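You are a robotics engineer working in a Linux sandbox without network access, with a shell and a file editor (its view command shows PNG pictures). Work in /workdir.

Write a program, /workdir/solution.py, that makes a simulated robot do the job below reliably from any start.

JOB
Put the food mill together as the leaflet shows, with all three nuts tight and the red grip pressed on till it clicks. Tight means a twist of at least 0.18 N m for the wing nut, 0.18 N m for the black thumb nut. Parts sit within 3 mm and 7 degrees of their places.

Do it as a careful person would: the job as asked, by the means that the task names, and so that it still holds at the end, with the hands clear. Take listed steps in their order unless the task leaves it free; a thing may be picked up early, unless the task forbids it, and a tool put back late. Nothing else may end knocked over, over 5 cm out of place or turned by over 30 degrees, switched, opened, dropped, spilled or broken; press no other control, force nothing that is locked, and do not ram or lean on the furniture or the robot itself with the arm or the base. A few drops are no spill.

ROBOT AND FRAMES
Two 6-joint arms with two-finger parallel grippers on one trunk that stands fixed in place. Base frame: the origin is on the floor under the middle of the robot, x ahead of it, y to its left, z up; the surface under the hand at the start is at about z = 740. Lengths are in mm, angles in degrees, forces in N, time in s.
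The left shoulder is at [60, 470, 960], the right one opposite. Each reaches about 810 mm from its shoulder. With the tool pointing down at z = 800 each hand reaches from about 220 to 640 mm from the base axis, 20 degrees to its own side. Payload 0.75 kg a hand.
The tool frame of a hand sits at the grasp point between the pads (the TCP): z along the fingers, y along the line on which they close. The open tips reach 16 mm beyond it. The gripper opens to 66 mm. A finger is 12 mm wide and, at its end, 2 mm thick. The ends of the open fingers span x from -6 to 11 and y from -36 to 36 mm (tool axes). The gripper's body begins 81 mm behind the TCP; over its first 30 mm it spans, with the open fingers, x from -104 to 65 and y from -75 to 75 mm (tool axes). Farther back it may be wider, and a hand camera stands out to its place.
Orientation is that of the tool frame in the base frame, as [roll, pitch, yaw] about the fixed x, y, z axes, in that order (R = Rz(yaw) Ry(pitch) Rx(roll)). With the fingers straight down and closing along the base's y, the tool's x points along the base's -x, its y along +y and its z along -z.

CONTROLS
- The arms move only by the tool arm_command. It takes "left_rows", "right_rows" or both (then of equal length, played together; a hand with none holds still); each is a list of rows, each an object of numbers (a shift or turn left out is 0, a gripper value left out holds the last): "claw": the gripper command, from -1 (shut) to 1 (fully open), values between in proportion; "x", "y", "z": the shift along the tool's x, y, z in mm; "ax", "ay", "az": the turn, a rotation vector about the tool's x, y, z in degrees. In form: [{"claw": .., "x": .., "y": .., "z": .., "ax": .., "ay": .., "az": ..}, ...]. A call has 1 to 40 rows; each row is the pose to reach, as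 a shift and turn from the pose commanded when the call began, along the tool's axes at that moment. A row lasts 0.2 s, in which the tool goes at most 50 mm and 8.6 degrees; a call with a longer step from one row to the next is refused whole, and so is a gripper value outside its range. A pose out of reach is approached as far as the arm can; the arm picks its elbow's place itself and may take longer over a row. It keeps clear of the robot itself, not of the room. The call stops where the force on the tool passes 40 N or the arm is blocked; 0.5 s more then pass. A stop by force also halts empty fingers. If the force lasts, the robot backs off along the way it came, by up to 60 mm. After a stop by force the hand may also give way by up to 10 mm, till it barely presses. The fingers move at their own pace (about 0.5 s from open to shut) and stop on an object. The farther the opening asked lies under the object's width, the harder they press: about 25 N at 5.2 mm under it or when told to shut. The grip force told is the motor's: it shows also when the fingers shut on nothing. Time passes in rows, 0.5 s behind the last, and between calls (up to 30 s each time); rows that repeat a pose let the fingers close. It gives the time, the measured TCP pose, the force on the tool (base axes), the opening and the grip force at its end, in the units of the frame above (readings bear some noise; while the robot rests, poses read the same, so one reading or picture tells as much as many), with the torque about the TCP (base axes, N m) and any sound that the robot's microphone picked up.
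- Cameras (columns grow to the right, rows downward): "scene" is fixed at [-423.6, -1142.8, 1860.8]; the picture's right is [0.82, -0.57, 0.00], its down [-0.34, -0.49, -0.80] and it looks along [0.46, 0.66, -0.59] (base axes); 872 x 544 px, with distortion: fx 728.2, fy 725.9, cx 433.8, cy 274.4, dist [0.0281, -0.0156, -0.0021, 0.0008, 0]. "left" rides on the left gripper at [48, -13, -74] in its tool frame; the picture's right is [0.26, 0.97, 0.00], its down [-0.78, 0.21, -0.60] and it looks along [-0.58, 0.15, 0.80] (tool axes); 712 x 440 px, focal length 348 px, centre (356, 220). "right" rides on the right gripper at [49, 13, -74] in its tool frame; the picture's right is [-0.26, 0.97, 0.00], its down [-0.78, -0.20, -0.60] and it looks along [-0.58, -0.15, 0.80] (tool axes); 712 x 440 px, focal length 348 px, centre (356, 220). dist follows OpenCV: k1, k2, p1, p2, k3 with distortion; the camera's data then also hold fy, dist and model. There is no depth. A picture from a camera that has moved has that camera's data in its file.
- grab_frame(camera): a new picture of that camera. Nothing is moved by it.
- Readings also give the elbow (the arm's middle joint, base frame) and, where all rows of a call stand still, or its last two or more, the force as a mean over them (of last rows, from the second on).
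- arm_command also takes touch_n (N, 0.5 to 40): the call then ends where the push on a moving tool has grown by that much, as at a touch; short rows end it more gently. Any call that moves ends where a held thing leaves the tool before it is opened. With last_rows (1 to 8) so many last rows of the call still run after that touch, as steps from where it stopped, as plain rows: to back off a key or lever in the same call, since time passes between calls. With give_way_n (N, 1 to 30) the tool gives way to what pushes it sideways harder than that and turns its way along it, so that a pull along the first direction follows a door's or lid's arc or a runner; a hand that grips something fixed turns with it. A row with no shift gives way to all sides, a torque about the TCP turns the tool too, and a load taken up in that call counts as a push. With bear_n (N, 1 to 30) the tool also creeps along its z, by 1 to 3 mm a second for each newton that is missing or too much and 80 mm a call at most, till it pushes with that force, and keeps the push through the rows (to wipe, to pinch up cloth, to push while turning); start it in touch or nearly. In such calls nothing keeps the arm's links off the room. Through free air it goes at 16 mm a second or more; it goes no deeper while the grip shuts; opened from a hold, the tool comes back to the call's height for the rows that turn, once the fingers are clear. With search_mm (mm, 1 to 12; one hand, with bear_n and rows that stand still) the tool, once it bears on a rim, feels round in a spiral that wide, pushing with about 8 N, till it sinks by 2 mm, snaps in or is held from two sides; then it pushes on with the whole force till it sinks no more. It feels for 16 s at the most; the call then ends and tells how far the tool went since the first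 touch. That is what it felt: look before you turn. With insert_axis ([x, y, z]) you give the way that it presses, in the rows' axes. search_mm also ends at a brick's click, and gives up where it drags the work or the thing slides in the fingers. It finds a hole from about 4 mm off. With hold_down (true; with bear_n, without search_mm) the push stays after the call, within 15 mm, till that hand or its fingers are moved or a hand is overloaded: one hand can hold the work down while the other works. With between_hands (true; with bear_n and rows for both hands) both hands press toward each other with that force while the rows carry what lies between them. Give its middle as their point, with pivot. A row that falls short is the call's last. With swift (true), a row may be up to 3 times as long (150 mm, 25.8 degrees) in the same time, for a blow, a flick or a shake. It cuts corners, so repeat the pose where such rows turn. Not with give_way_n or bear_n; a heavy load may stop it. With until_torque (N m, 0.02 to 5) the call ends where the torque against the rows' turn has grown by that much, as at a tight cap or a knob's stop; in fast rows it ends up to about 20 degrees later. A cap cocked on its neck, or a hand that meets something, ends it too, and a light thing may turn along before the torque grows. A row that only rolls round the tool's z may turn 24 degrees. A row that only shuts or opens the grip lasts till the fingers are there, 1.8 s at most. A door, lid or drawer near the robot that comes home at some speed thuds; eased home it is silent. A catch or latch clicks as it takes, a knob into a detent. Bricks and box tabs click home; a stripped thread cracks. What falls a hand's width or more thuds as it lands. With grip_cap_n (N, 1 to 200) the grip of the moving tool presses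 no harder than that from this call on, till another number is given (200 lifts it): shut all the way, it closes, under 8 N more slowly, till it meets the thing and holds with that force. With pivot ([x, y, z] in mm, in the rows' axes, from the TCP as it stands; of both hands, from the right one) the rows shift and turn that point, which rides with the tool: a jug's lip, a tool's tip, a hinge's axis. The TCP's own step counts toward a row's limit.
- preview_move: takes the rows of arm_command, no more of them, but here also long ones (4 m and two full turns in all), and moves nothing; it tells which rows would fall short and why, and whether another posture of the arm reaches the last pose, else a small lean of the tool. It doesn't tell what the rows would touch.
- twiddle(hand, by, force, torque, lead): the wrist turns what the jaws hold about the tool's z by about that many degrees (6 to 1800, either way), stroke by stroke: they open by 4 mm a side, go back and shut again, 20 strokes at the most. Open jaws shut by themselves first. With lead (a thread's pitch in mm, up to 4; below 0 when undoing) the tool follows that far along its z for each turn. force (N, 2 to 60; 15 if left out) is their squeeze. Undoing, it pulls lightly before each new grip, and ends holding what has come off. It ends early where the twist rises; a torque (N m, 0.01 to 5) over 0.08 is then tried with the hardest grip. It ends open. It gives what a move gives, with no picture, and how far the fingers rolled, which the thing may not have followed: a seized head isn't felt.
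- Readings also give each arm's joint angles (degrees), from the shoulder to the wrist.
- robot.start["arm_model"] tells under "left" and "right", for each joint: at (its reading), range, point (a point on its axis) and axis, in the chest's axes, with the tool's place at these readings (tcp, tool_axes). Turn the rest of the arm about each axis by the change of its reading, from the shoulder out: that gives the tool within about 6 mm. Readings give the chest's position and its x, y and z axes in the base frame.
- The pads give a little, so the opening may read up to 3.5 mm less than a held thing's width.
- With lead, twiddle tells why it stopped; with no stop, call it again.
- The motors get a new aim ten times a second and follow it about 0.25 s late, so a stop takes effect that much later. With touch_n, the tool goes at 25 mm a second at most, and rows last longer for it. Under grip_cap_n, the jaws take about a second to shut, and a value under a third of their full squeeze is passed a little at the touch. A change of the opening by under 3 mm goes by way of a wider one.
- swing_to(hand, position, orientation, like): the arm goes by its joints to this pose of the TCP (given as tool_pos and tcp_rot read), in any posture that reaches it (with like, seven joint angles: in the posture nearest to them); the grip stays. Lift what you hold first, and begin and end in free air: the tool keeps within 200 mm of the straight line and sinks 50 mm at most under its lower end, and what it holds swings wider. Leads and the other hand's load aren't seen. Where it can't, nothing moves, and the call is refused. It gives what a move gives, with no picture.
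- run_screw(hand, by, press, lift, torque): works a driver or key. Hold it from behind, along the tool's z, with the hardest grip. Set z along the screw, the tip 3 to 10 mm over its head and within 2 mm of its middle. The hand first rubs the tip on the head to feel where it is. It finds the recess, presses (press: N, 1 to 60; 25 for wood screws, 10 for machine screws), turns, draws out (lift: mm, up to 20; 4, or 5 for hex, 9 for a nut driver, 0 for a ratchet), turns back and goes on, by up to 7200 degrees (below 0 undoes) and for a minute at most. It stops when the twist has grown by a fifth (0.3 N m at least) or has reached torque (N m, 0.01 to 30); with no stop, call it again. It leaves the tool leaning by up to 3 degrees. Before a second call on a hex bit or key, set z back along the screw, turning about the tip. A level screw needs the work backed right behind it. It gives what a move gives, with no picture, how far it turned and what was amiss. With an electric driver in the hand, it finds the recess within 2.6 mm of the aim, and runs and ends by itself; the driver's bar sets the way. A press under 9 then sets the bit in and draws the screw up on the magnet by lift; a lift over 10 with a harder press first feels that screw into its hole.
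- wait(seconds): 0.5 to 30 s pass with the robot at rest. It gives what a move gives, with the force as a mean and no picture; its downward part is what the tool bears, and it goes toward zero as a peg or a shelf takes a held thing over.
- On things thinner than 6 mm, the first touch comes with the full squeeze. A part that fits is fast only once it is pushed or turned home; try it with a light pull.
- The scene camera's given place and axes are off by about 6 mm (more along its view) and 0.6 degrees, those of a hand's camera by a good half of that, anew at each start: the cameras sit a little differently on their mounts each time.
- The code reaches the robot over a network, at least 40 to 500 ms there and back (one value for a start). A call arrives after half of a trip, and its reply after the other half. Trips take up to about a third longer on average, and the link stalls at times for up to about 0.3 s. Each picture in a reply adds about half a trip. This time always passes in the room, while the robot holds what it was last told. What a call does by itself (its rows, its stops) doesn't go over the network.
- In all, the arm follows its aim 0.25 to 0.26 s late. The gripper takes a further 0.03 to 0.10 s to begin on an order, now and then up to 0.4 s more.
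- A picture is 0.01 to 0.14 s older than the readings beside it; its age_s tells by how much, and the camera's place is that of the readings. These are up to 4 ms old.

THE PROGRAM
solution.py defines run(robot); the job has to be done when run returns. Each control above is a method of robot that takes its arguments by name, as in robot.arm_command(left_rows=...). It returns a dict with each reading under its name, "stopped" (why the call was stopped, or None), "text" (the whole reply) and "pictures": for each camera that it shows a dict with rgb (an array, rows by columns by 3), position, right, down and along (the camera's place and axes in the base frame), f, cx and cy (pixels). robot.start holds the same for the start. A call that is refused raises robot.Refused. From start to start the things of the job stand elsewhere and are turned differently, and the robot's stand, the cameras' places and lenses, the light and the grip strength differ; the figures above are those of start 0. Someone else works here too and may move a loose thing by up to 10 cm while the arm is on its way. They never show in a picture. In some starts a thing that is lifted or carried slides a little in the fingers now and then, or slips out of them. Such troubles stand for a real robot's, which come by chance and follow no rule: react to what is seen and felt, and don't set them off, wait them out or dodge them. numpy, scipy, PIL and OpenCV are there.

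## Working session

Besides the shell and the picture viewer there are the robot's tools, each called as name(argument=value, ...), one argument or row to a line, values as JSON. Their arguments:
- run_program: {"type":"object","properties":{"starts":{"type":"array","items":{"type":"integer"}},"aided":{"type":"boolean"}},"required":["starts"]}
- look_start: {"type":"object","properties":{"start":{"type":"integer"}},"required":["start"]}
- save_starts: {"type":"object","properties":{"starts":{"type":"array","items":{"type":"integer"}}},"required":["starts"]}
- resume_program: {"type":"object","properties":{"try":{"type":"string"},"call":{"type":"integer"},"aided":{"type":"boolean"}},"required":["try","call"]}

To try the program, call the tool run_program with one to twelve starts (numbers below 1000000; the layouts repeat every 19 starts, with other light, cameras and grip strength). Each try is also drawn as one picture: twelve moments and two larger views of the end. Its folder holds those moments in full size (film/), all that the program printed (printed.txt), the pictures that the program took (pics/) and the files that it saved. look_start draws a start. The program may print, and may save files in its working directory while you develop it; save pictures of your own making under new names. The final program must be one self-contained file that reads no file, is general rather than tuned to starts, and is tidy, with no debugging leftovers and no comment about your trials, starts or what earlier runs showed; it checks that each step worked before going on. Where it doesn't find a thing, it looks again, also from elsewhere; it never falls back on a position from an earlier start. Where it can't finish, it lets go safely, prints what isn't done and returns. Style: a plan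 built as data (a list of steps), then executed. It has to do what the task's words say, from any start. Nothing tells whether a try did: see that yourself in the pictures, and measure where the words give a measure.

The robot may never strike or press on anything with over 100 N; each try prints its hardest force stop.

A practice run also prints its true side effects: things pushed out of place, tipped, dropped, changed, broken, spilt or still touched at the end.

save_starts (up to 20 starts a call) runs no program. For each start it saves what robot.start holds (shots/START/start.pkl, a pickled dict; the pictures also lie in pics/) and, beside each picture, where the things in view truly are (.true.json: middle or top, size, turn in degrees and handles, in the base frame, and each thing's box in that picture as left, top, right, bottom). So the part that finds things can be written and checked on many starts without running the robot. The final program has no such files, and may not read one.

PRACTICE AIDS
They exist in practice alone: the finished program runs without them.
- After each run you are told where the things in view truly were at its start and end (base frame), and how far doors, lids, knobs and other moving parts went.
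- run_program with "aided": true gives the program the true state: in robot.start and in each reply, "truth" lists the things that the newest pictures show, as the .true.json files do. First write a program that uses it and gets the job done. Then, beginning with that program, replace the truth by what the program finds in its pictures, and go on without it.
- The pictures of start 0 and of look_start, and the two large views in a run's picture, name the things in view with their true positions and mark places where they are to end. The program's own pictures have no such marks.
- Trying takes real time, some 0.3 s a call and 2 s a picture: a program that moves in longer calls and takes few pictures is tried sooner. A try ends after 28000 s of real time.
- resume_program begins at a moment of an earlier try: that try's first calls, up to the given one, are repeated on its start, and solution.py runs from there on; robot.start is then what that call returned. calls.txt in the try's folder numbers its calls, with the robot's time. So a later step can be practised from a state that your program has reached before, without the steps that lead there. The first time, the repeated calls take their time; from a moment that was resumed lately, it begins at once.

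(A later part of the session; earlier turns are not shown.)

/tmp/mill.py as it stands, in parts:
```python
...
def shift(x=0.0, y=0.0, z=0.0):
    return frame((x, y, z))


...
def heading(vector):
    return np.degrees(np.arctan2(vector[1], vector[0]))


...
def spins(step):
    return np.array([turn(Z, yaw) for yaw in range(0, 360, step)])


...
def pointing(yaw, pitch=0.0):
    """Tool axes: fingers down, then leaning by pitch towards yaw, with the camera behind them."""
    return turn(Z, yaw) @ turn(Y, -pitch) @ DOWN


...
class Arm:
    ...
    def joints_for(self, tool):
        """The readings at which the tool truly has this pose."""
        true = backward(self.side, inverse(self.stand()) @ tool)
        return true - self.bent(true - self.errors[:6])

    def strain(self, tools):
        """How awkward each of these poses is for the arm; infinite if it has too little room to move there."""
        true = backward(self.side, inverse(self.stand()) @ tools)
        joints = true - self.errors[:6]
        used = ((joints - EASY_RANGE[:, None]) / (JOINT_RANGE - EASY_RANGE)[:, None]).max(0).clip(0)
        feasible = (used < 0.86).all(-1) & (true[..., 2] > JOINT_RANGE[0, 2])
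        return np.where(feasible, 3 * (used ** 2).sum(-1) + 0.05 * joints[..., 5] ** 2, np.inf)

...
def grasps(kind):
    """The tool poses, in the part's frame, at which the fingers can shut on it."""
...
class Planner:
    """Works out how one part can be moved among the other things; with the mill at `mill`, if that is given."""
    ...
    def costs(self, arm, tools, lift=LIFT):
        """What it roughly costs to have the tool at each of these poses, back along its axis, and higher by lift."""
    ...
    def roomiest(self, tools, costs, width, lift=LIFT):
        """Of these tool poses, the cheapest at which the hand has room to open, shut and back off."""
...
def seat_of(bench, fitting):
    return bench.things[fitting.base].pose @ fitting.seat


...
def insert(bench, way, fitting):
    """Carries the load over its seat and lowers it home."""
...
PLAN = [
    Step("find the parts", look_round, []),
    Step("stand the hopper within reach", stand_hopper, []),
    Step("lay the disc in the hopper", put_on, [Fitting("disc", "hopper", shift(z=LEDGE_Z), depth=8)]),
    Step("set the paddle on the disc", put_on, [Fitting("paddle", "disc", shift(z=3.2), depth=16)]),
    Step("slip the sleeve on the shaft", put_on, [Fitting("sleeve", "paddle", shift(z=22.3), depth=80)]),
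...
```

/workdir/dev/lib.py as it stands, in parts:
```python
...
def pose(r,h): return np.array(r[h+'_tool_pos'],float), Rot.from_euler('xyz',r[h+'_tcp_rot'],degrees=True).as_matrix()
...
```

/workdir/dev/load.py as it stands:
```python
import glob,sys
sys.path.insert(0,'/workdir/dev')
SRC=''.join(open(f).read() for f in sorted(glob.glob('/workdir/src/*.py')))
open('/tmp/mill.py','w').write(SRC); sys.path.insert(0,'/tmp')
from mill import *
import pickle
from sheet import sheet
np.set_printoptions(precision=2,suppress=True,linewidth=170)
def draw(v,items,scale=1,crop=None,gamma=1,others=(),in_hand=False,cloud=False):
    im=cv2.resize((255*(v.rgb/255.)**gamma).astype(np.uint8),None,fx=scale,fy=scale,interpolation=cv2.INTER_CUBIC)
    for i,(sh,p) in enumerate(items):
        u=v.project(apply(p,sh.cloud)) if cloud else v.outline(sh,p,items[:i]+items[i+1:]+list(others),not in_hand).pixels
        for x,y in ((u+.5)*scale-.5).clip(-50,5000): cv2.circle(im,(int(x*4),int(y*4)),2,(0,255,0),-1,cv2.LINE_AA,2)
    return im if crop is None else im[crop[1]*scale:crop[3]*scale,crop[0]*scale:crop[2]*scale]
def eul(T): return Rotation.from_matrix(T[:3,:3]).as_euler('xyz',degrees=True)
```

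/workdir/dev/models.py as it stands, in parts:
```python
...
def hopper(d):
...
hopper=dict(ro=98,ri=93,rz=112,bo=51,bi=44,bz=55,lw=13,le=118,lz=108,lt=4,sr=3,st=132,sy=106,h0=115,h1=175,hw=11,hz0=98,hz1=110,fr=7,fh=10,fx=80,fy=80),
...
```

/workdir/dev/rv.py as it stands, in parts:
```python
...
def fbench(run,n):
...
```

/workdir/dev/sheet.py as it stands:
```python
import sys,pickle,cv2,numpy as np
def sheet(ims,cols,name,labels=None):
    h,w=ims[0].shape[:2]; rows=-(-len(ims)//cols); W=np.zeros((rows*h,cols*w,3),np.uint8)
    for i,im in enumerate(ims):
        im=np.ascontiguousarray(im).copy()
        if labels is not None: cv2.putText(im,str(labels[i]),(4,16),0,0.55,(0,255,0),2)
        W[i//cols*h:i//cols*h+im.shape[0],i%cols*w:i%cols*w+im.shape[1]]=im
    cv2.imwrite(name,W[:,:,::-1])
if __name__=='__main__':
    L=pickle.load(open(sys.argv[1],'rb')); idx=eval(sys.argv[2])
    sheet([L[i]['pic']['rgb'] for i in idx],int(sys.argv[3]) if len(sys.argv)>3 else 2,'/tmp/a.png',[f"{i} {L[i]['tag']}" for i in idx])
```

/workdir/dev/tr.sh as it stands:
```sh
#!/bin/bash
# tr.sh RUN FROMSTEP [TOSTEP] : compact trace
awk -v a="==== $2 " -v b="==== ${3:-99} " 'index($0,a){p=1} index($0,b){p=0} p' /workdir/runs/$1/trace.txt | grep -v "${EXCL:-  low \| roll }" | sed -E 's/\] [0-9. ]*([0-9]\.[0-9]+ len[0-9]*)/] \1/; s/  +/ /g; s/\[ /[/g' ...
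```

View /tmp/a.png

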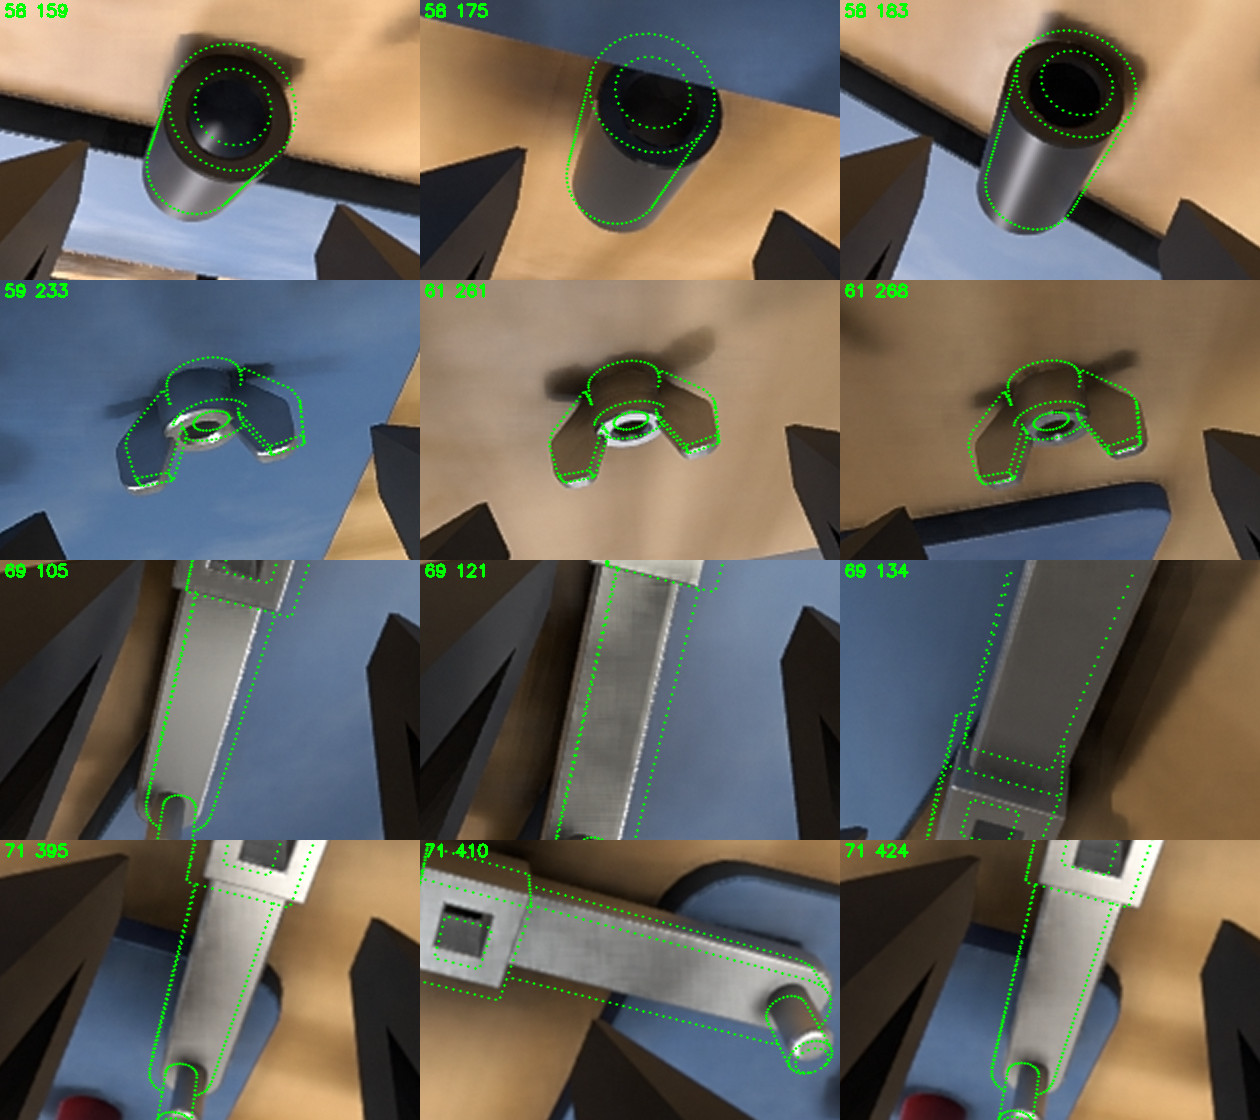

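```bash
cd /workdir; dev/tr.sh 031_start57 1 2 | head; dev/tr.sh 031_start57 5 | grep -E "locate|take|let go|TROUBLE" | head -14; dev/tr.sh 031_start68 1 2 | grep -v "^.\{12\} \(settle\|grip\)"; dev/tr.sh 031_start68 5 | grep -E "locate|take|let go|TROUBLE" | head -8
```

```text
[59 104s] ==== 1 stand the hopper within reach (cpu 21)
[163 290s] locate bar [338.8 -299.3 748.3] t4 [-1.1 -0.9 0.2 -1.1 2.2 0.4] 0.80 len2048 | true-off [3.8 0.4 1.2] tilt 4 z [740.0, 762.0]
[163 290s] take bar right cost 33.7 hold 3.9 tilt 4->0 open 38/38 to [400. -325. 740.] t0
[174 318s] let go bar [399.9 -325.9 741. ] t0
[181 329s] locate bar [400.1 -325. 740.7] t0 [0.3 0.9 -0.3 0.3 0.7 180. ] 0.81 len2451 | true-off [4.1 -0. 0.6] tilt 0 z [740.0, 748.0]
[181 329s] take bar right cost 33.4 hold 3.9 tilt 0->0 open 38/38 to [400. -325. 740.] t0
[191 350s] let go bar [399.1 -324.6 741. ] t0
[198 361s] locate bar [399.7 -324. 741.5] t0 [0.6 0.6 0.5 0.6 -0.1 0. ] 0.82 len2487 | true-off [4.7 -0. 1.4] tilt 0 z [740.0, 748.0]
[198 361s] take bar right cost 33.4 hold 3.9 tilt 0->0 open 38/38 to [400. -325. 740.] t0
[210 384s] let go bar [399.2 -325.5 740.7] t0
[217 395s] locate bar [398.9 -324.9 741.1] t0 [-0.4 0.7 0.4 0.1 -0.4 -0. ] 0.85 len2459 | true-off [4.9 0.2 1. ] tilt 0 z [740.0, 748.0]
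[217 395s] take bar right cost 33.4 hold 3.9 tilt 0->0 open 38/38 to [400. -325. 740.] t0
[227 417s] let go bar [398.9 -324.7 740.7] t0
[234 429s] locate bar [399.1 -324.2 741.5] t0 [0. 0.4 0.9 -0.3 -0.2 -0.4] 0.80 len2468 | true-off [4.1 -0.1 1.4] tilt 0 z [740.0, 748.0]
[234 429s] take bar right cost 33.4 hold 3.9 tilt 0->0 open 38/38 to [400. -325. 740.] t0
[59 104s] ==== 1 stand the hopper within reach (cpu 29)
[59 104s] slide [515.3 131.9] -90 [385.3 101.9] -40
[64 138s] track True [0.9 -2.4 0.7 0.1 -0. -0.1] 0.77 len2017
[68 146s] swing [12.3 0.3 0.4 -0.1 0. -7. ] [404.1 103.2] -50 0.66 0.66 0.57 len1359
[70 148s] swing [12.8 3.1 0.6 -0.1 0.1 -7.6] [384.4 101.2] -40 0.65 0.66 0.60 len1364
[79 168s] mill True [-1.9 1.1 0.3 0. -0.2 0.6] 0.73 len4174
[182 348s] locate bar [398.2 -258.4 750.5] t0 [-0.5 -1.6 1.2 -5.7 -2.7 0. ] 0.84 len2277 | true-off [3.2 1.6 1.4] tilt 0 z [749.0, 757.0]
[182 348s] take bar right cost 33.6 hold 3.9 tilt 0->0 open 38/38 to [450. -175. 748.9] t0
[192 371s] let go bar [449.8 -174. 749.9] t0
[199 383s] locate bar [450.5 -173.2 750.1] t0 [0.6 0.8 0.3 -0.1 0. -0.2] 0.85 len2304 | true-off [3.5 2.8 1. ] tilt 0 z [749.0, 757.0]
[199 383s] take bar right cost 33.4 hold 3.9 tilt 0->0 open 38/38 to [450. -175. 748.9] t0
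[209 405s] let go bar [450. -175. 749.8] t0
[216 417s] locate bar [449.8 -174.6 750. ] t0 [-0. 0.4 0.4 0.3 0. -0.1] 0.86 len2335 | true-off [2.8 2.3 0.9] tilt 0 z [749.0, 757.0]
[216 417s] take bar right cost 33.4 hold 3.9 tilt 0->0 open 38/38 to [450. -175. 748.9] t0
```

```bash
cd /workdir; export OMP_NUM_THREADS=1 OPENBLAS_NUM_THREADS=1; cat > /tmp/t8.py <<'E'
import sys,re; sys.path.insert(0,'/workdir/dev')
from rv import *
np.set_printoptions(precision=1)
print([(g.pitch,round(g.cost,1)) for g in grasps('bar') if g.pitch>=0])
for run,n in (('031_start57',163),('031_start68',182)):
    b,a,v=fbench(run,n); bar=b.things['bar']; F=PLAN[5].fittings[0]; P=Planner(b,bar); seats=seat_of(b,F)@spins(180)
    print(b.hopper.pose[:3,3],heading(b.hopper.pose[:3,0]))
    for arm in b.arms:
      for g in grasps('bar'):
        if g.pitch<0: continue
        out=[]
        for T in seats@g.pose:
            c=P.costs(arm,T[None],44)[0]
            out.append(f'{c:.1f} {np.degrees(arm.joints_for(shift(z=44)@T))} {P.roomiest(T[None],np.array([0.]),22.2,44)}')
        if arm.name=='right' and g.pitch%14==0: print(arm.name,g.pitch,round(g.cost,1),out)
    print([ (yaw,pitch,b.arms[1].strain((b.hopper.pose@shift(z=160)@pointing(yaw,pitch)@shift(z=-14))[None])) for yaw in (90,) for pitch in range(0,29,7)])
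E
python /tmp/t8.py
```

```text
[(0, 0.1), (0, 0.2), (0, 0.4), (0, 0.6), (0, 1.2), (7, 0.2), (7, 0.3), (7, 0.4), (7, 0.6), (7, 1.2), (14, 0.3), (14, 0.4), (14, 0.6), (14, 0.8), (14, 1.4), (21, 0.5), (21, 0.6), (21, 0.8), (21, 1.0), (21, 1.6), (28, 0.8), (28, 0.9), (28, 1.0), (28, 1.2), (28, 1.8), (35, 1.1), (35, 1.2), (35, 1.4), (35, 1.6), (35, 2.2), (42, 1.7), (42, 1.8), (42, 2.0), (42, 2.6), (133, 2.6), (133, 2.9), (133, 3.5), (140, 2.4), (140, 2.5), (140, 2.6), (140, 2.9), (140, 3.5), (147, 2.4), (147, 2.5), (147, 2.6), (147, 2.9), (147, 3.5), (154, 2.4), (154, 2.5), (154, 2.6), (154, 2.9), (154, 3.5), (161, 2.4), (161, 2.5), (161, 2.6), (161, 2.9), (161, 3.5), (168, 2.4), (168, 2.5), (168, 2.6), (168, 2.9), (168, 3.5), (175, 2.4), (175, 2.5), (175, 2.6), (175, 2.9), (175, 3.5)]
[386.7 104.9 741.1] -2.985882556577045
right 0 0.1 ['inf [ 60.5  66.2  11.2   1.2 102.5 -25.4] None', 'inf [ 60.3  66.1  11.2   1.2 102.6 154.4] None']
right 0 0.2 ['inf [ 60.5  65.9  11.2   1.2 102.8 -25.4] None', 'inf [ 60.3  65.8  11.2   1.2 102.8 154.4] None']
right 0 0.4 ['inf [ 60.5  65.8  11.2   1.2 102.9 -25.4] None', 'inf [ 60.3  65.7  11.2   1.2 103.  154.4] None']
right 0 0.6 ['inf [ 60.5  65.7  11.2   1.2 103.  -25.4] Choice(cost=np.float64(0.899999999993847), index=np.int64(0), opening=38.2)', 'inf [ 60.3  65.6  11.2   1.2 103.1 154.4] Choice(cost=np.float64(0.8999999999938453), index=np.int64(0), opening=38.2)']
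right 0 1.2 ['inf [ 60.5  65.6  11.2   1.2 103.1 -25.4] Choice(cost=np.float64(0.649999999993705), index=np.int64(0), opening=38.2)', 'inf [ 60.3  65.5  11.2   1.2 103.2 154.4] Choice(cost=np.float64(0.6499999999937032), index=np.int64(0), opening=38.2)']
right 14 0.3 ['inf [ 58.4  65.8  11.2   7.8  90.5 -26.7] None', 'inf [ 62.1  67.3  11.2  -5.1 114.  154.3] None']
right 14 0.4 ['inf [ 58.3  65.5  11.2   7.8  90.8 -26.7] None', 'inf [ 62.1  67.1  11.2  -5.1 114.2 154.3] None']
right 14 0.6 ['inf [ 58.3  65.4  11.2   7.8  91.  -26.7] None', 'inf [ 62.2  66.9  11.2  -5.1 114.4 154.3] None']
right 14 0.8 ['inf [ 58.3  65.3  11.2   7.8  91.1 -26.7] None', 'inf [ 62.2  66.9  11.2  -5.1 114.4 154.3] Choice(cost=np.float64(1.0590940574058063), index=np.int64(0), opening=38.2)']
right 14 1.4 ['inf [ 58.3  65.2  11.2   7.8  91.2 -26.7] Choice(cost=np.float64(0.9327672169193875), index=np.int64(0), opening=38.2)', 'inf [ 62.2  66.8  11.2  -5.2 114.5 154.3] Choice(cost=np.float64(0.9208717848477725), index=np.int64(0), opening=38.2)']
right 28 0.8 ['1.7 [ 56.1  52.3  40.1  16.7  63.8 -33.8] None', 'inf [ 63.7  69.3  11.2 -11.8 124.7 152.8] None']
right 28 0.9 ['1.5 [ 56.1  51.8  40.6  16.8  63.9 -33.9] None', 'inf [ 63.7  69.1  11.2 -11.8 124.9 152.8] None']
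right 28 1.0 ['1.5 [ 56.   51.4  40.9  16.8  63.9 -33.9] None', 'inf [ 63.7  68.9  11.2 -11.8 125.1 152.8] None']
right 28 1.2 ['1.4 [ 56.   51.3  41.1  16.8  63.9 -33.9] None', 'inf [ 63.7  68.9  11.2 -11.8 125.1 152.8] None']
right 28 1.8 ['1.4 [ 56.   51.1  41.2  16.8  64.  -33.9] None', 'inf [ 63.7  68.8  11.2 -11.8 125.2 152.8] Choice(cost=np.float64(1.0780106218575436), index=np.int64(0), opening=38.2)']
right 42 1.7 ['0.3 [ 53.7  42.9  63.   34.4  42.1 -51. ] None', 'inf [ 64.9  71.6  11.2 -19.4 135.  149.4] None']
right 42 1.8 ['0.3 [ 53.7  42.5  63.4  34.5  42.1 -51.1] None', 'inf [ 65.   71.5  11.2 -19.4 135.1 149.4] None']
right 42 2.0 ['0.3 [ 53.6  42.3  63.5  34.5  42.1 -51.1] None', 'inf [ 65.   71.5  11.2 -19.4 135.1 149.4] None']
right 42 2.6 ['0.3 [ 53.6  42.2  63.7  34.5  42.2 -51.2] None', 'inf [ 65.   71.4  11.2 -19.4 135.2 149.4] None']
right 140 2.4 ['inf [  54.1   85.2   42.7  160.8   92.9 -153.7] None', 'inf [  64.9   94.3   11.2 -156.1  141.6   36.3] None']
right 140 2.5 ['inf [  54.    85.3   43.1  160.7   93.4 -153.8] None', 'inf [  65.    94.4   11.2 -156.1  141.7   36.3] None']
right 140 2.6 ['inf [  53.9   85.3   43.4  160.7   93.7 -153.8] None', 'inf [  65.    94.5   11.2 -156.   141.8   36.3] None']
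right 140 2.9 ['inf [  53.9   85.3   43.5  160.6   93.8 -153.9] None', 'inf [  65.    94.5   11.2 -156.   141.9   36.3] None']
right 140 3.5 ['inf [  53.9   85.4   43.6  160.6   94.  -153.9] None', 'inf [  65.    94.6   11.2 -156.   141.9   36.3] None']
right 154 2.4 ['inf [  56.4  101.9   11.2  168.3   90.7 -151.2] None', 'inf [  63.7   97.    11.2 -165.4  132.    31.1] None']
right 154 2.5 ['inf [  56.3  102.2   11.2  168.3   91.  -151.2] None', 'inf [  63.8   97.2   11.2 -165.3  132.2   31.1] None']
right 154 2.6 ['inf [  56.3  102.4   11.2  168.3   91.1 -151.2] None', 'inf [  63.8   97.3   11.2 -165.3  132.3   31.1] None']
right 154 2.9 ['inf [  56.3  102.5   11.2  168.3   91.2 -151.2] None', 'inf [  63.8   97.4   11.2 -165.3  132.4   31.1] None']
right 154 3.5 ['inf [  56.2  102.6   11.2  168.3   91.3 -151.2] None', 'inf [  63.8   97.4   11.2 -165.3  132.4   31.1] None']
right 168 2.4 ['inf [  58.6  101.8   11.2  175.4  102.8 -152.5] None', 'inf [  62.2   99.4   11.2 -172.9  121.8   28.3] None']
right 168 2.5 ['inf [  58.6  102.1   11.2  175.4  103.  -152.5] None', 'inf [  62.2   99.5   11.2 -172.9  122.    28.3] None']
right 168 2.6 ['inf [  58.6  102.3   11.2  175.4  103.2 -152.5] None', 'inf [  62.2   99.7   11.2 -172.9  122.1   28.3] None']
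right 168 2.9 ['inf [  58.6  102.3   11.2  175.4  103.3 -152.5] None', 'inf [  62.2   99.7   11.2 -172.9  122.2   28.3] None']
right 168 3.5 ['inf [  58.6  102.4   11.2  175.4  103.3 -152.5] None', 'inf [  62.2   99.8   11.2 -172.9  122.2   28.3] None']
[(90, 0, array([inf])), (90, 7, array([inf])), (90, 14, array([inf])), (90, 21, array([inf])), (90, 28, array([1.]))]
[382.6 102.3 740.4] -39.73213671765945
right 0 0.1 ['inf [ 59.2  66.4  10.5   2.  105.6  13.3] None', 'inf [  59.2   66.4   10.5    2.   105.7 -166.7] None']
right 0 0.2 ['inf [ 59.2  66.2  10.5   2.  105.9  13.3] None', 'inf [  59.2   66.1   10.5    2.   105.9 -166.7] None']
right 0 0.4 ['inf [ 59.2  66.   10.5   2.  106.   13.3] None', 'inf [  59.2   65.9   10.5    2.   106.1 -166.7] None']
right 0 0.6 ['inf [ 59.2  65.9  10.5   2.  106.1  13.3] Choice(cost=np.float64(0.8999999995168118), index=np.int64(0), opening=38.2)', 'inf [  59.2   65.9   10.5    2.   106.2 -166.7] Choice(cost=np.float64(0.8999999995143888), index=np.int64(0), opening=38.2)']
right 0 1.2 ['inf [ 59.2  65.9  10.5   2.  106.2  13.3] Choice(cost=np.float64(0.6499999995054715), index=np.int64(0), opening=38.2)', 'inf [  59.2   65.8   10.5    2.   106.3 -166.7] Choice(cost=np.float64(0.6499999995030485), index=np.int64(0), opening=38.2)']
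right 14 0.3 ['inf [60.  66.  10.5 -0.6 92.3 13.8] None', 'inf [  58.5   67.6   10.5    4.5  118.2 -166.6] None']
right 14 0.4 ['inf [60.  65.7 10.5 -0.6 92.6 13.8] None', 'inf [  58.5   67.4   10.5    4.5  118.4 -166.6] None']
right 14 0.6 ['inf [60.  65.6 10.5 -0.6 92.8 13.8] None', 'inf [  58.5   67.2   10.5    4.5  118.6 -166.6] None']
right 14 0.8 ['inf [60.  65.5 10.5 -0.6 92.9 13.8] None', 'inf [  58.5   67.2   10.5    4.5  118.6 -166.6] None']
right 14 1.4 ['inf [60.  65.4 10.5 -0.6 93.  13.8] Choice(cost=np.float64(0.9521880997259959), index=np.int64(0), opening=38.2)', 'inf [  58.5   67.1   10.5    4.5  118.7 -166.6] Choice(cost=np.float64(0.9073920060839065), index=np.int64(0), opening=38.2)']
right 28 0.8 ['0.5 [60.9 49.  46.4 -4.6 60.  17.4] None', 'inf [  57.9   69.6   10.5    7.2  130.  -165.9] None']
right 28 0.9 ['0.4 [60.9 48.4 46.9 -4.6 60.  17.4] None', 'inf [  57.9   69.4   10.5    7.2  130.2 -165.9] None']
right 28 1.0 ['0.4 [61.  48.1 47.2 -4.7 60.  17.4] None', 'inf [  57.9   69.3   10.5    7.2  130.3 -165.9] None']
right 28 1.2 ['0.4 [61.  47.9 47.4 -4.7 60.1 17.4] None', 'inf [  57.9   69.2   10.5    7.2  130.4 -165.9] None']
right 28 1.8 ['0.4 [61.  47.7 47.5 -4.7 60.1 17.4] None', 'inf [  57.9   69.1   10.5    7.2  130.4 -165.9] None']
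right 42 1.7 ['0.3 [ 61.9  39.8  68.7 -15.2  34.   27.7] None', 'inf [  57.4   71.9   10.5   10.4  141.4 -164.4] None']
right 42 1.8 ['0.3 [ 61.9  39.4  69.1 -15.2  34.   27.8] None', 'inf [  57.4   71.8   10.5   10.4  141.5 -164.4] None']
right 42 2.0 ['0.3 [ 61.9  39.2  69.3 -15.3  34.   27.8] None', 'inf [  57.4   71.8   10.5   10.4  141.6 -164.4] None']
right 42 2.6 ['0.3 [ 62.   39.   69.5 -15.3  34.   27.9] None', 'inf [  57.4   71.7   10.5   10.4  141.6 -164.4] None']
right 140 2.4 ['inf [  61.8   82.7   48.7 -169.8   97.   173.8] None', 'inf [ 57.5  94.3  10.4 172.5 149.2 -11.2] None']
right 140 2.5 ['inf [  61.9   82.7   49.2 -169.8   97.5  173.8] None', 'inf [ 57.5  94.4  10.4 172.5 149.3 -11.2] None']
right 140 2.6 ['inf [  61.9   82.8   49.5 -169.7   97.9  173.9] None', 'inf [ 57.5  94.5  10.4 172.5 149.4 -11.2] None']
right 140 2.9 ['inf [  61.9   82.8   49.6 -169.7   98.   173.9] None', 'inf [ 57.5  94.5  10.4 172.5 149.5 -11.2] None']
right 140 3.5 ['inf [  61.9   82.8   49.8 -169.7   98.2  173.9] None', 'inf [ 57.5  94.5  10.4 172.5 149.5 -11.2] None']
right 154 2.4 ['inf [  60.9  102.5   10.5 -172.8   92.4  172.4] None', 'inf [ 58.   97.   10.5 176.6 138.2  -8.7] None']
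right 154 2.5 ['inf [  60.9  102.8   10.5 -172.8   92.7  172.4] None', 'inf [ 58.   97.2  10.5 176.6 138.4  -8.7] None']
right 154 2.6 ['inf [  60.9  103.    10.5 -172.8   92.9  172.4] None', 'inf [ 57.9  97.3  10.5 176.6 138.5  -8.7] None']
right 154 2.9 ['inf [  60.9  103.    10.5 -172.8   93.   172.4] None', 'inf [ 57.9  97.3  10.5 176.6 138.5  -8.7] None']
right 154 3.5 ['inf [  61.   103.1   10.5 -172.8   93.1  172.4] None', 'inf [ 57.9  97.4  10.5 176.6 138.6  -8.7] None']
right 168 2.4 ['inf [  60.   102.2   10.5 -175.7  105.9  173. ] None', 'inf [ 58.6  99.4  10.5 179.7 126.8  -7.4] None']
right 168 2.5 ['inf [  60.   102.4   10.5 -175.7  106.1  173. ] None', 'inf [ 58.6  99.6  10.5 179.7 127.   -7.4] None']
right 168 2.6 ['inf [  60.   102.6   10.5 -175.7  106.3  173. ] None', 'inf [ 58.6  99.7  10.5 179.7 127.1  -7.4] None']
right 168 2.9 ['inf [  60.   102.7   10.5 -175.6  106.4  173. ] None', 'inf [ 58.6  99.8  10.5 179.7 127.2  -7.4] None']
right 168 3.5 ['inf [  60.   102.8   10.5 -175.6  106.4  173. ] None', 'inf [ 58.6  99.9  10.5 179.7 127.2  -7.4] None']
[(90, 0, array([inf])), (90, 7, array([inf])), (90, 14, array([inf])), (90, 21, array([inf])), (90, 28, array([0.1]))]
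```

```bash
cd /workdir; for r in 62 75 59 64 63; do echo "-- $r"; EXCL=" roll " W=150 dev/tr.sh 031_start$r 11 | awk '/TROUBLE/{n++} n<1 || /TROUBLE/ && n==1' | grep -vE "locate|====" | tail -17 | cut -c11-; done
```

```text
-- 62
] grip o26.5 [-0.8 0. 0.1 -0.1 0.5 -0.2] 0.77 len537
] grip o26.5 [0.1 -0.1 0.2 -0.1 -0.3 -0.6] 0.63 len537
] track True [0.2 -3.2 -0.8 0. 0.1 -0. ] 0.46 len677
] on mill crank [-0.2 -0.2 0. 0. -0. 0.4] 0.63 len608
] grip o26.5 [-0.1 0. 0.1 0.1 -0.1 0.3] 0.66 len545
] track True [0.1 0.8 -0.1 0.3 0.2 -0.1] 0.73 len2351
] on mill crank [-0.6 0.1 0. 0. -0. 0.3] 0.47 len972
] settle [-0.3 0.4 0.2]
] low [0. 0.2 0.2 0.2 0.1 -0.1] z 143.2 F [-6. -3.9 4. ]
] low [-0.1 0. -0.2 0.2 0.1 -0. ] z 133.8 F [-5.8 -3.1 3.1]
] low [1.7 -0.5 1.9 0.3 0.1 -0.4] z 131.4 F [-6.7 -3.7 3.1]
] lower -> -0.6 F [-6.7 -3.7 3.1]
] heard: snap
] let go grip [408.1 -27.9 870. ] t1
] mill True [-0.4 0.7 2.1 -0.4 0.1 0.3] 0.75 len3945
] on mill crank [1.5 -0.9 -0. -0. -0. -0.6] 0.45 len645
] inspect grip [0.7 1. -1.5 -0.9 1. -149.5] 0.67 len631 | true-off [-5.4 -5.5 2.8] tilt 2 z [870.0, 909.0]
-- 75
] grip o26.4 [-0.2 -0.2 0.3 -0.1 -0.2 0. ] 0.65 len533
] grip o26.4 [0. 0. 0.1 0.1 0.3 -0. ] 0.66 len528
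] track True [0.5 -0.7 -0.4 0. -0.3 -0.4] 0.83 len982
] on mill crank [-0.7 -0.8 0. 0. -0. 1.3] 0.68 len374
] grip o26.4 [-0.1 -0. 0.1 0.2 0.1 -0.1] 0.72 len526
] track True [-0.2 0.3 0.7 0. -0.1 0.4] 0.81 len2122
] on mill crank [0.2 -0. 0. 0. 0. -0.3] 0.70 len698
] settle [0.3 -0.5 -0.9]
] low [0.5 0.3 -1. 0.1 -0.2 0. ] z 144.1 F [-3. 5.5 1.3]
] low [0.8 -0.4 0.1 0.1 -0. 0.1] z 136.2 F [0.5 -0.5 2.8]
] heard: snap
] low [1.4 -1.4 1.1 -0.2 -0.3 -0.2] z 132.7 F [4.3 -6.4 3.8]
] lower -> -1.4 F [4.3 -6.4 3.8]
] let go grip [403.6 1.9 872.7] t0
] mill True [0.1 0. -0.4 0.1 0.2 -0.7] 0.61 len3283
] on mill crank [1.2 1.2 -0. 0. -0. 0.7] 0.39 len770
] inspect grip [1.6 -1.7 -5.1 -0.1 1.1 120.8] 0.70 len585 | true-off [1.4 1.3 -2.9] tilt 1 z [870.0, 909.0]
-- 59
] grip o26.0 [0.3 -0. -0.4 0.2 -1.1 -0.3] 0.71 len520
] track True [1.5 -1.5 -0.4 -0.1 -0.4 -0.2] 0.74 len855
] on mill crank [0.1 -0.1 0. -0. -0. 0.4] 0.38 len827
] grip o26.0 [0.1 0.1 -0.2 0. 0.1 -0. ] 0.68 len533
] track True [0.1 0.2 0.1 0.1 -0.1 -0.1] 0.75 len1652
] on mill crank [0.3 0.1 0. -0. -0. 0.1] 0.35 len1616
] settle [-0.2 0.1 -1.5]
] low [3. -0.2 2.8 0.2 -0.5 -0.1] z 146.7 F [-3.8 -6. 3.1]
] low [1.2 0.1 0.3 0.1 -0.2 -0.2] z 135.3 F [2. 2. 4.]
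] low [2.1 0.4 3.3 0.1 -0.3 -0.1] z 133.8 F [1.6 2. 5.7]
] lower -> 0.8 F [1.6 2. 5.7]
] heard: snap
] let go grip [394.6 7. 873. ] t1
] mill True [-1.5 1.1 0.8 -0.2 0.4 -0.7] 0.54 len3206
] on mill crank [0.8 -1. -0. 0. 0. 2.8] 0.28 len778
] inspect grip [-0.1 -2.6 -9.8 3. 1.7 132.6] 0.53 len625 | true-off [-3.8 1.8 -7.1] tilt 2 z [869.0, 909.0]
] TROUBLE Trouble('the grip does not sit in its place') <put_on:2052 <carry_out:2183
-- 64
] grip o26.5 [0.3 0. -0.1 0. -0.6 -0. ] 0.63 len568
] track True [-0.6 -0.1 0.1 -0.1 0.5 0.7] 0.60 len999
] on mill crank [-1.3 -0.8 0. 0. 0. 0.4] 0.45 len425
] grip o26.5 [0.2 -0. -0.4 0.2 0.2 -0.1] 0.60 len565
] track True [0.2 0.1 -0.2 -0. -0. 0. ] 0.64 len1759
] on mill crank [-0.6 -0.1 0. -0. 0. 0. ] 0.41 len1324
] settle [0.2 0.1 -0. ]
] low [3.6 -0.6 2. 0.2 -0.4 -0.4] z 145.8 F [1.7 1.7 5.3]
] low [1.2 -0. 0.6 0.1 0.1 -0.1] z 135.3 F [2. 2.4 4.7]
] heard: snap
] low [2.7 -0.7 1.3 0. -0.4 -0.1] z 131.5 F [7. 6.7 7.4]
] lower -> -1.3 F [7. 6.7 7.4]
] let go grip [447.8 3.4 871.5] t0
] mill True [0.1 -0.1 0.4 -0.1 -0.3 -1. ] 0.73 len3331
] on mill crank [-0.4 -0. -0. 0. -0. -0.2] 0.22 len782
] inspect grip [1.8 2.6 3.2 1.7 0.8 16.7] 0.52 len616 | true-off [-1.8 3. 7.8] tilt 2 z [870.0, 909.0]
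] TROUBLE Trouble('the grip does not sit in its place') <put_on:2052 <carry_out:2183
-- 63
] take grip right cost 1.5 hold 27 tilt 28->28 open 43/43 to [321.7 0.7 874.1] t0
] settle [-0. 0.5 1.1]
] grip o26.6 [-1.1 0.2 -0.3 -0.1 -0.4 -0. ] 0.68 len573
] grip o26.6 [0.2 -0. -0.3 -0.1 -0.4 0.1] 0.63 len570
] track True [1.2 -0.6 -0.2 0.1 -0.3 -0.1] 0.74 len1285
] on mill crank [0.2 0.3 0. -0. -0. 0.2] 0.59 len381
] grip o26.6 [0. 0. -0. 0. 0.1 -0. ] 0.62 len576
] track True [0.1 0.1 0. 0.1 -0. 0. ] 0.74 len3032
] on mill crank [0.1 0.1 0. 0. 0. -0.1] 0.56 len858
] settle [0.4 -0.8 -0.2]
] low [-1.7 2.2 2.1 0.3 -0.2 0.3] z 146.6 F [-0.1 1.1 6.6]
] low [-2. 2.2 1.5 0.3 0. 0.3] z 137.0 F [0.2 1.5 5.8]
] low [-1.3 3.6 3.8 0.6 -0.1 0.4] z 134.8 F [-1.9 0.9 6.9]
] lower -> 1.3 F [-1.9 0.9 6.9]
] TROUBLE Trouble('the grip did not click') <press:1880 <insert:1908 <put_on:2050 <carry_out:2183
```

```bash
cd /workdir; export OMP_NUM_THREADS=1; EXCL=" roll " W=150 dev/tr.sh 031_start63 11 | awk '/TROUBLE/{n++} n==1' | cut -c1-140 | head -42; grep -n "inspect grip" runs/031_start59/trace.txt runs/031_start64/trace.txt | cut -c1-60; ls runs/031_start64/ov/*.jpg | cut -d/ -f4 | tr '\n' ' ' | grep -o "06[0-4].\.jpg" | tr '\n' ' ';  ls runs/031_start59/ov/*.jpg | cut -d/ -f4 | tr '\n' ' ' | grep -o "06[2-6].\.jpg" | tr '\n' ' '
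```

```text
[555 1181s] TROUBLE Trouble('the grip did not click') <press:1880 <insert:1908 <put_on:2050 <carry_out:2183
[560 1190s] grip o26.3 [0.4 -0. -0.2 -0. 3.2 -0. ] 0.64 len589
[561 1193s] let go grip [475.9 -124.8 741.1] t0
[570 1206s] locate grip [475.5 -125.2 740.7] t0 [-0.5 -0.5 -0.4 -0.4 0. 0.6] 0.61 len755 | true-off [-3.6 5. 0.8] tilt 0 z [740.0, 778.0]
[570 1206s] take grip right cost 0.4 hold 27 tilt 0->0 open 43/43 to [322.6 0.1 873.5] t0
[574 1212s] settle [-0.1 0.5 -0.4]
[577 1215s] grip o26.2 [-0.7 0.2 0.1 -0.3 0.9 0. ] 0.75 len479
[580 1222s] grip o26.2 [0.1 -0. -0.1 0.2 -0.3 -0. ] 0.66 len482
[580 1222s] track True [0.2 -0. -0.9 -0.2 -0. -0.2] 0.71 len2142
[580 1222s] on mill crank [0. 0. 0. -0. 0. 0.] 0.12 len274
[583 1224s] grip o26.2 [-0. -0. -0. 0.1 0.1 0. ] 0.60 len489
[583 1224s] track True [0.1 0. -0.1 -0. -0. -0. ] 0.70 len4553
[583 1224s] on mill crank [0. 0. 0. -0. 0. -0.] 0.13 len498
[586 1228s] settle [-0.4 -0.7 -0.9]
[587 1230s] low [-0.3 1.2 2.7 0.2 -0.1 0.1] z 146.3 F [3.9 9.6 11.5]
[588 1232s] low [-0.6 3.4 11.4 1. -0.5 0.2] z 146.0 F [1.2 6.3 17.2]
[589 1234s] low [-0.3 1.5 4.2 0.6 -0.2 0.2] z 146.2 F [-1.4 -2.5 6.8]
[590 1236s] low [0.1 -0.1 4.3 0.2 -0.1 -0.1] z 146.3 F [-7.9 -13.4 2.3]
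[591 1238s] low [1.5 1. 4.4 0.5 -0.5 0.2] z 146.5 F [9.3 16.5 2.6]
[592 1239s] low [-1.3 1.5 4.3 0.4 -0.1 0.1] z 146.3 F [-8.3 -13.4 2.3]
[593 1241s] low [1.5 1.7 4.3 0.6 -0.3 -0. ] z 146.4 F [0.6 1.1 7.2]
[594 1243s] low [1.7 1.5 4.4 0.6 -0.4 0.2] z 146.5 F [7.7 14.5 0.9]
[595 1245s] low [-1.3 0.9 4.5 0.4 -0.1 0.3] z 146.5 F [-7.7 -14.1 0.9]
[596 1247s] low [2.8 0.8 4.4 0.4 -0.4 0.1] z 146.5 F [8.6 16.4 3.8]
[597 1249s] low [-1.7 2.1 4.1 0.5 -0.3 0.2] z 146.2 F [-1.2 -1.2 8. ]
[598 1251s] low [0. 0.3 4.2 0.4 -0.1 0.2] z 146.2 F [-7.3 -14.3 1.9]
[599 1253s] low [1.9 1.3 4.4 0.4 -0.6 -0.1] z 146.4 F [7.8 17.2 3.1]
[600 1255s] low [-1.6 0.7 4.4 0.4 -0.3 0.2] z 146.4 F [-8. -14.2 2. ]
[600 1255s] lower -> 13.7 F [-8. -14.2 2. ]
runs/031_start59/trace.txt:300:[ 594 1256s]  inspect grip [ 
runs/031_start59/trace.txt:304:[ 598 1263s]  inspect grip Fa
runs/031_start59/trace.txt:317:[ 677 1416s]  inspect grip Fa
runs/031_start64/trace.txt:310:[ 583 1212s]  inspect grip [ 
runs/031_start64/trace.txt:314:[ 587 1220s]  inspect grip [ 
runs/031_start64/trace.txt:324:[ 657 1343s]  inspect grip Fa
0601.jpg 0603.jpg 0605.jpg 0607.jpg 0609.jpg 0611.jpg 0613.jpg 0616.jpg 0618.jpg 0620.jpg 0622.jpg 0627.jpg 0629.jpg 0631.jpg 0633.jpg 0635.jpg 0637.jpg 0639.jpg 0641.jpg 0644.jpg 0646.jpg 0648.jpg 0621.jpg 0623.jpg 0626.jpg 0628.jpg 0630.jpg 0632.jpg 0637.jpg 0639.jpg 0641.jpg 0643.jpg 0645.jpg 0647.jpg 0649.jpg 0651.jpg 0654.jpg 0656.jpg 0658.jpg 0660.jpg 0665.jpg 0668.jpg 
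```

```bash
cd /workdir; export OMP_NUM_THREADS=1; cat > dev/ovs.py <<'E'
# ovs.py run:n[,n..] run:n ... [scale]   (n<0.. nearest recorded view at or before |n|; n* = that and the one before)
import sys,cv2,glob,os,pickle,numpy as np
sys.path.insert(0,'/workdir/dev')
from sheet import sheet
args=sys.argv[1:]; sc=float(args.pop()) if ':' not in args[-1] else .45
ims=[];lab=[]
for a in args:
    r,ns=a.split(':'); run=glob.glob(f'/workdir/runs/{r}')[0]; have=sorted({int(f[:4]) for f in os.listdir(run+'/ov')})
    for n in ns.split(','):
        ks=[h for h in have if h<=int(n.strip('*'))][-2 if '*' in n else -1:]
        for k in ks:
            f=f'{run}/ov/{k:04d}.jpg'
            im=cv2.imread(f)[:,:,::-1] if os.path.exists(f) else cv2.resize(cv2.imdecode(pickle.load(open(f[:-3]+'pkl','rb'))['rgb'],1),None,fx=2,fy=2)
            ims.append(cv2.resize(im,None,fx=sc,fy=sc,interpolation=cv2.INTER_AREA)); lab.append(f'{r[-2:]} {k}')
sheet(ims,min(len(ims),2 if sc>.4 else 3),'/tmp/a.png',lab)
E
python dev/ovs.py '031_start59:594*' '031_start64:583*' 031_start63:545,583 .5
```

```text
(no output)
```

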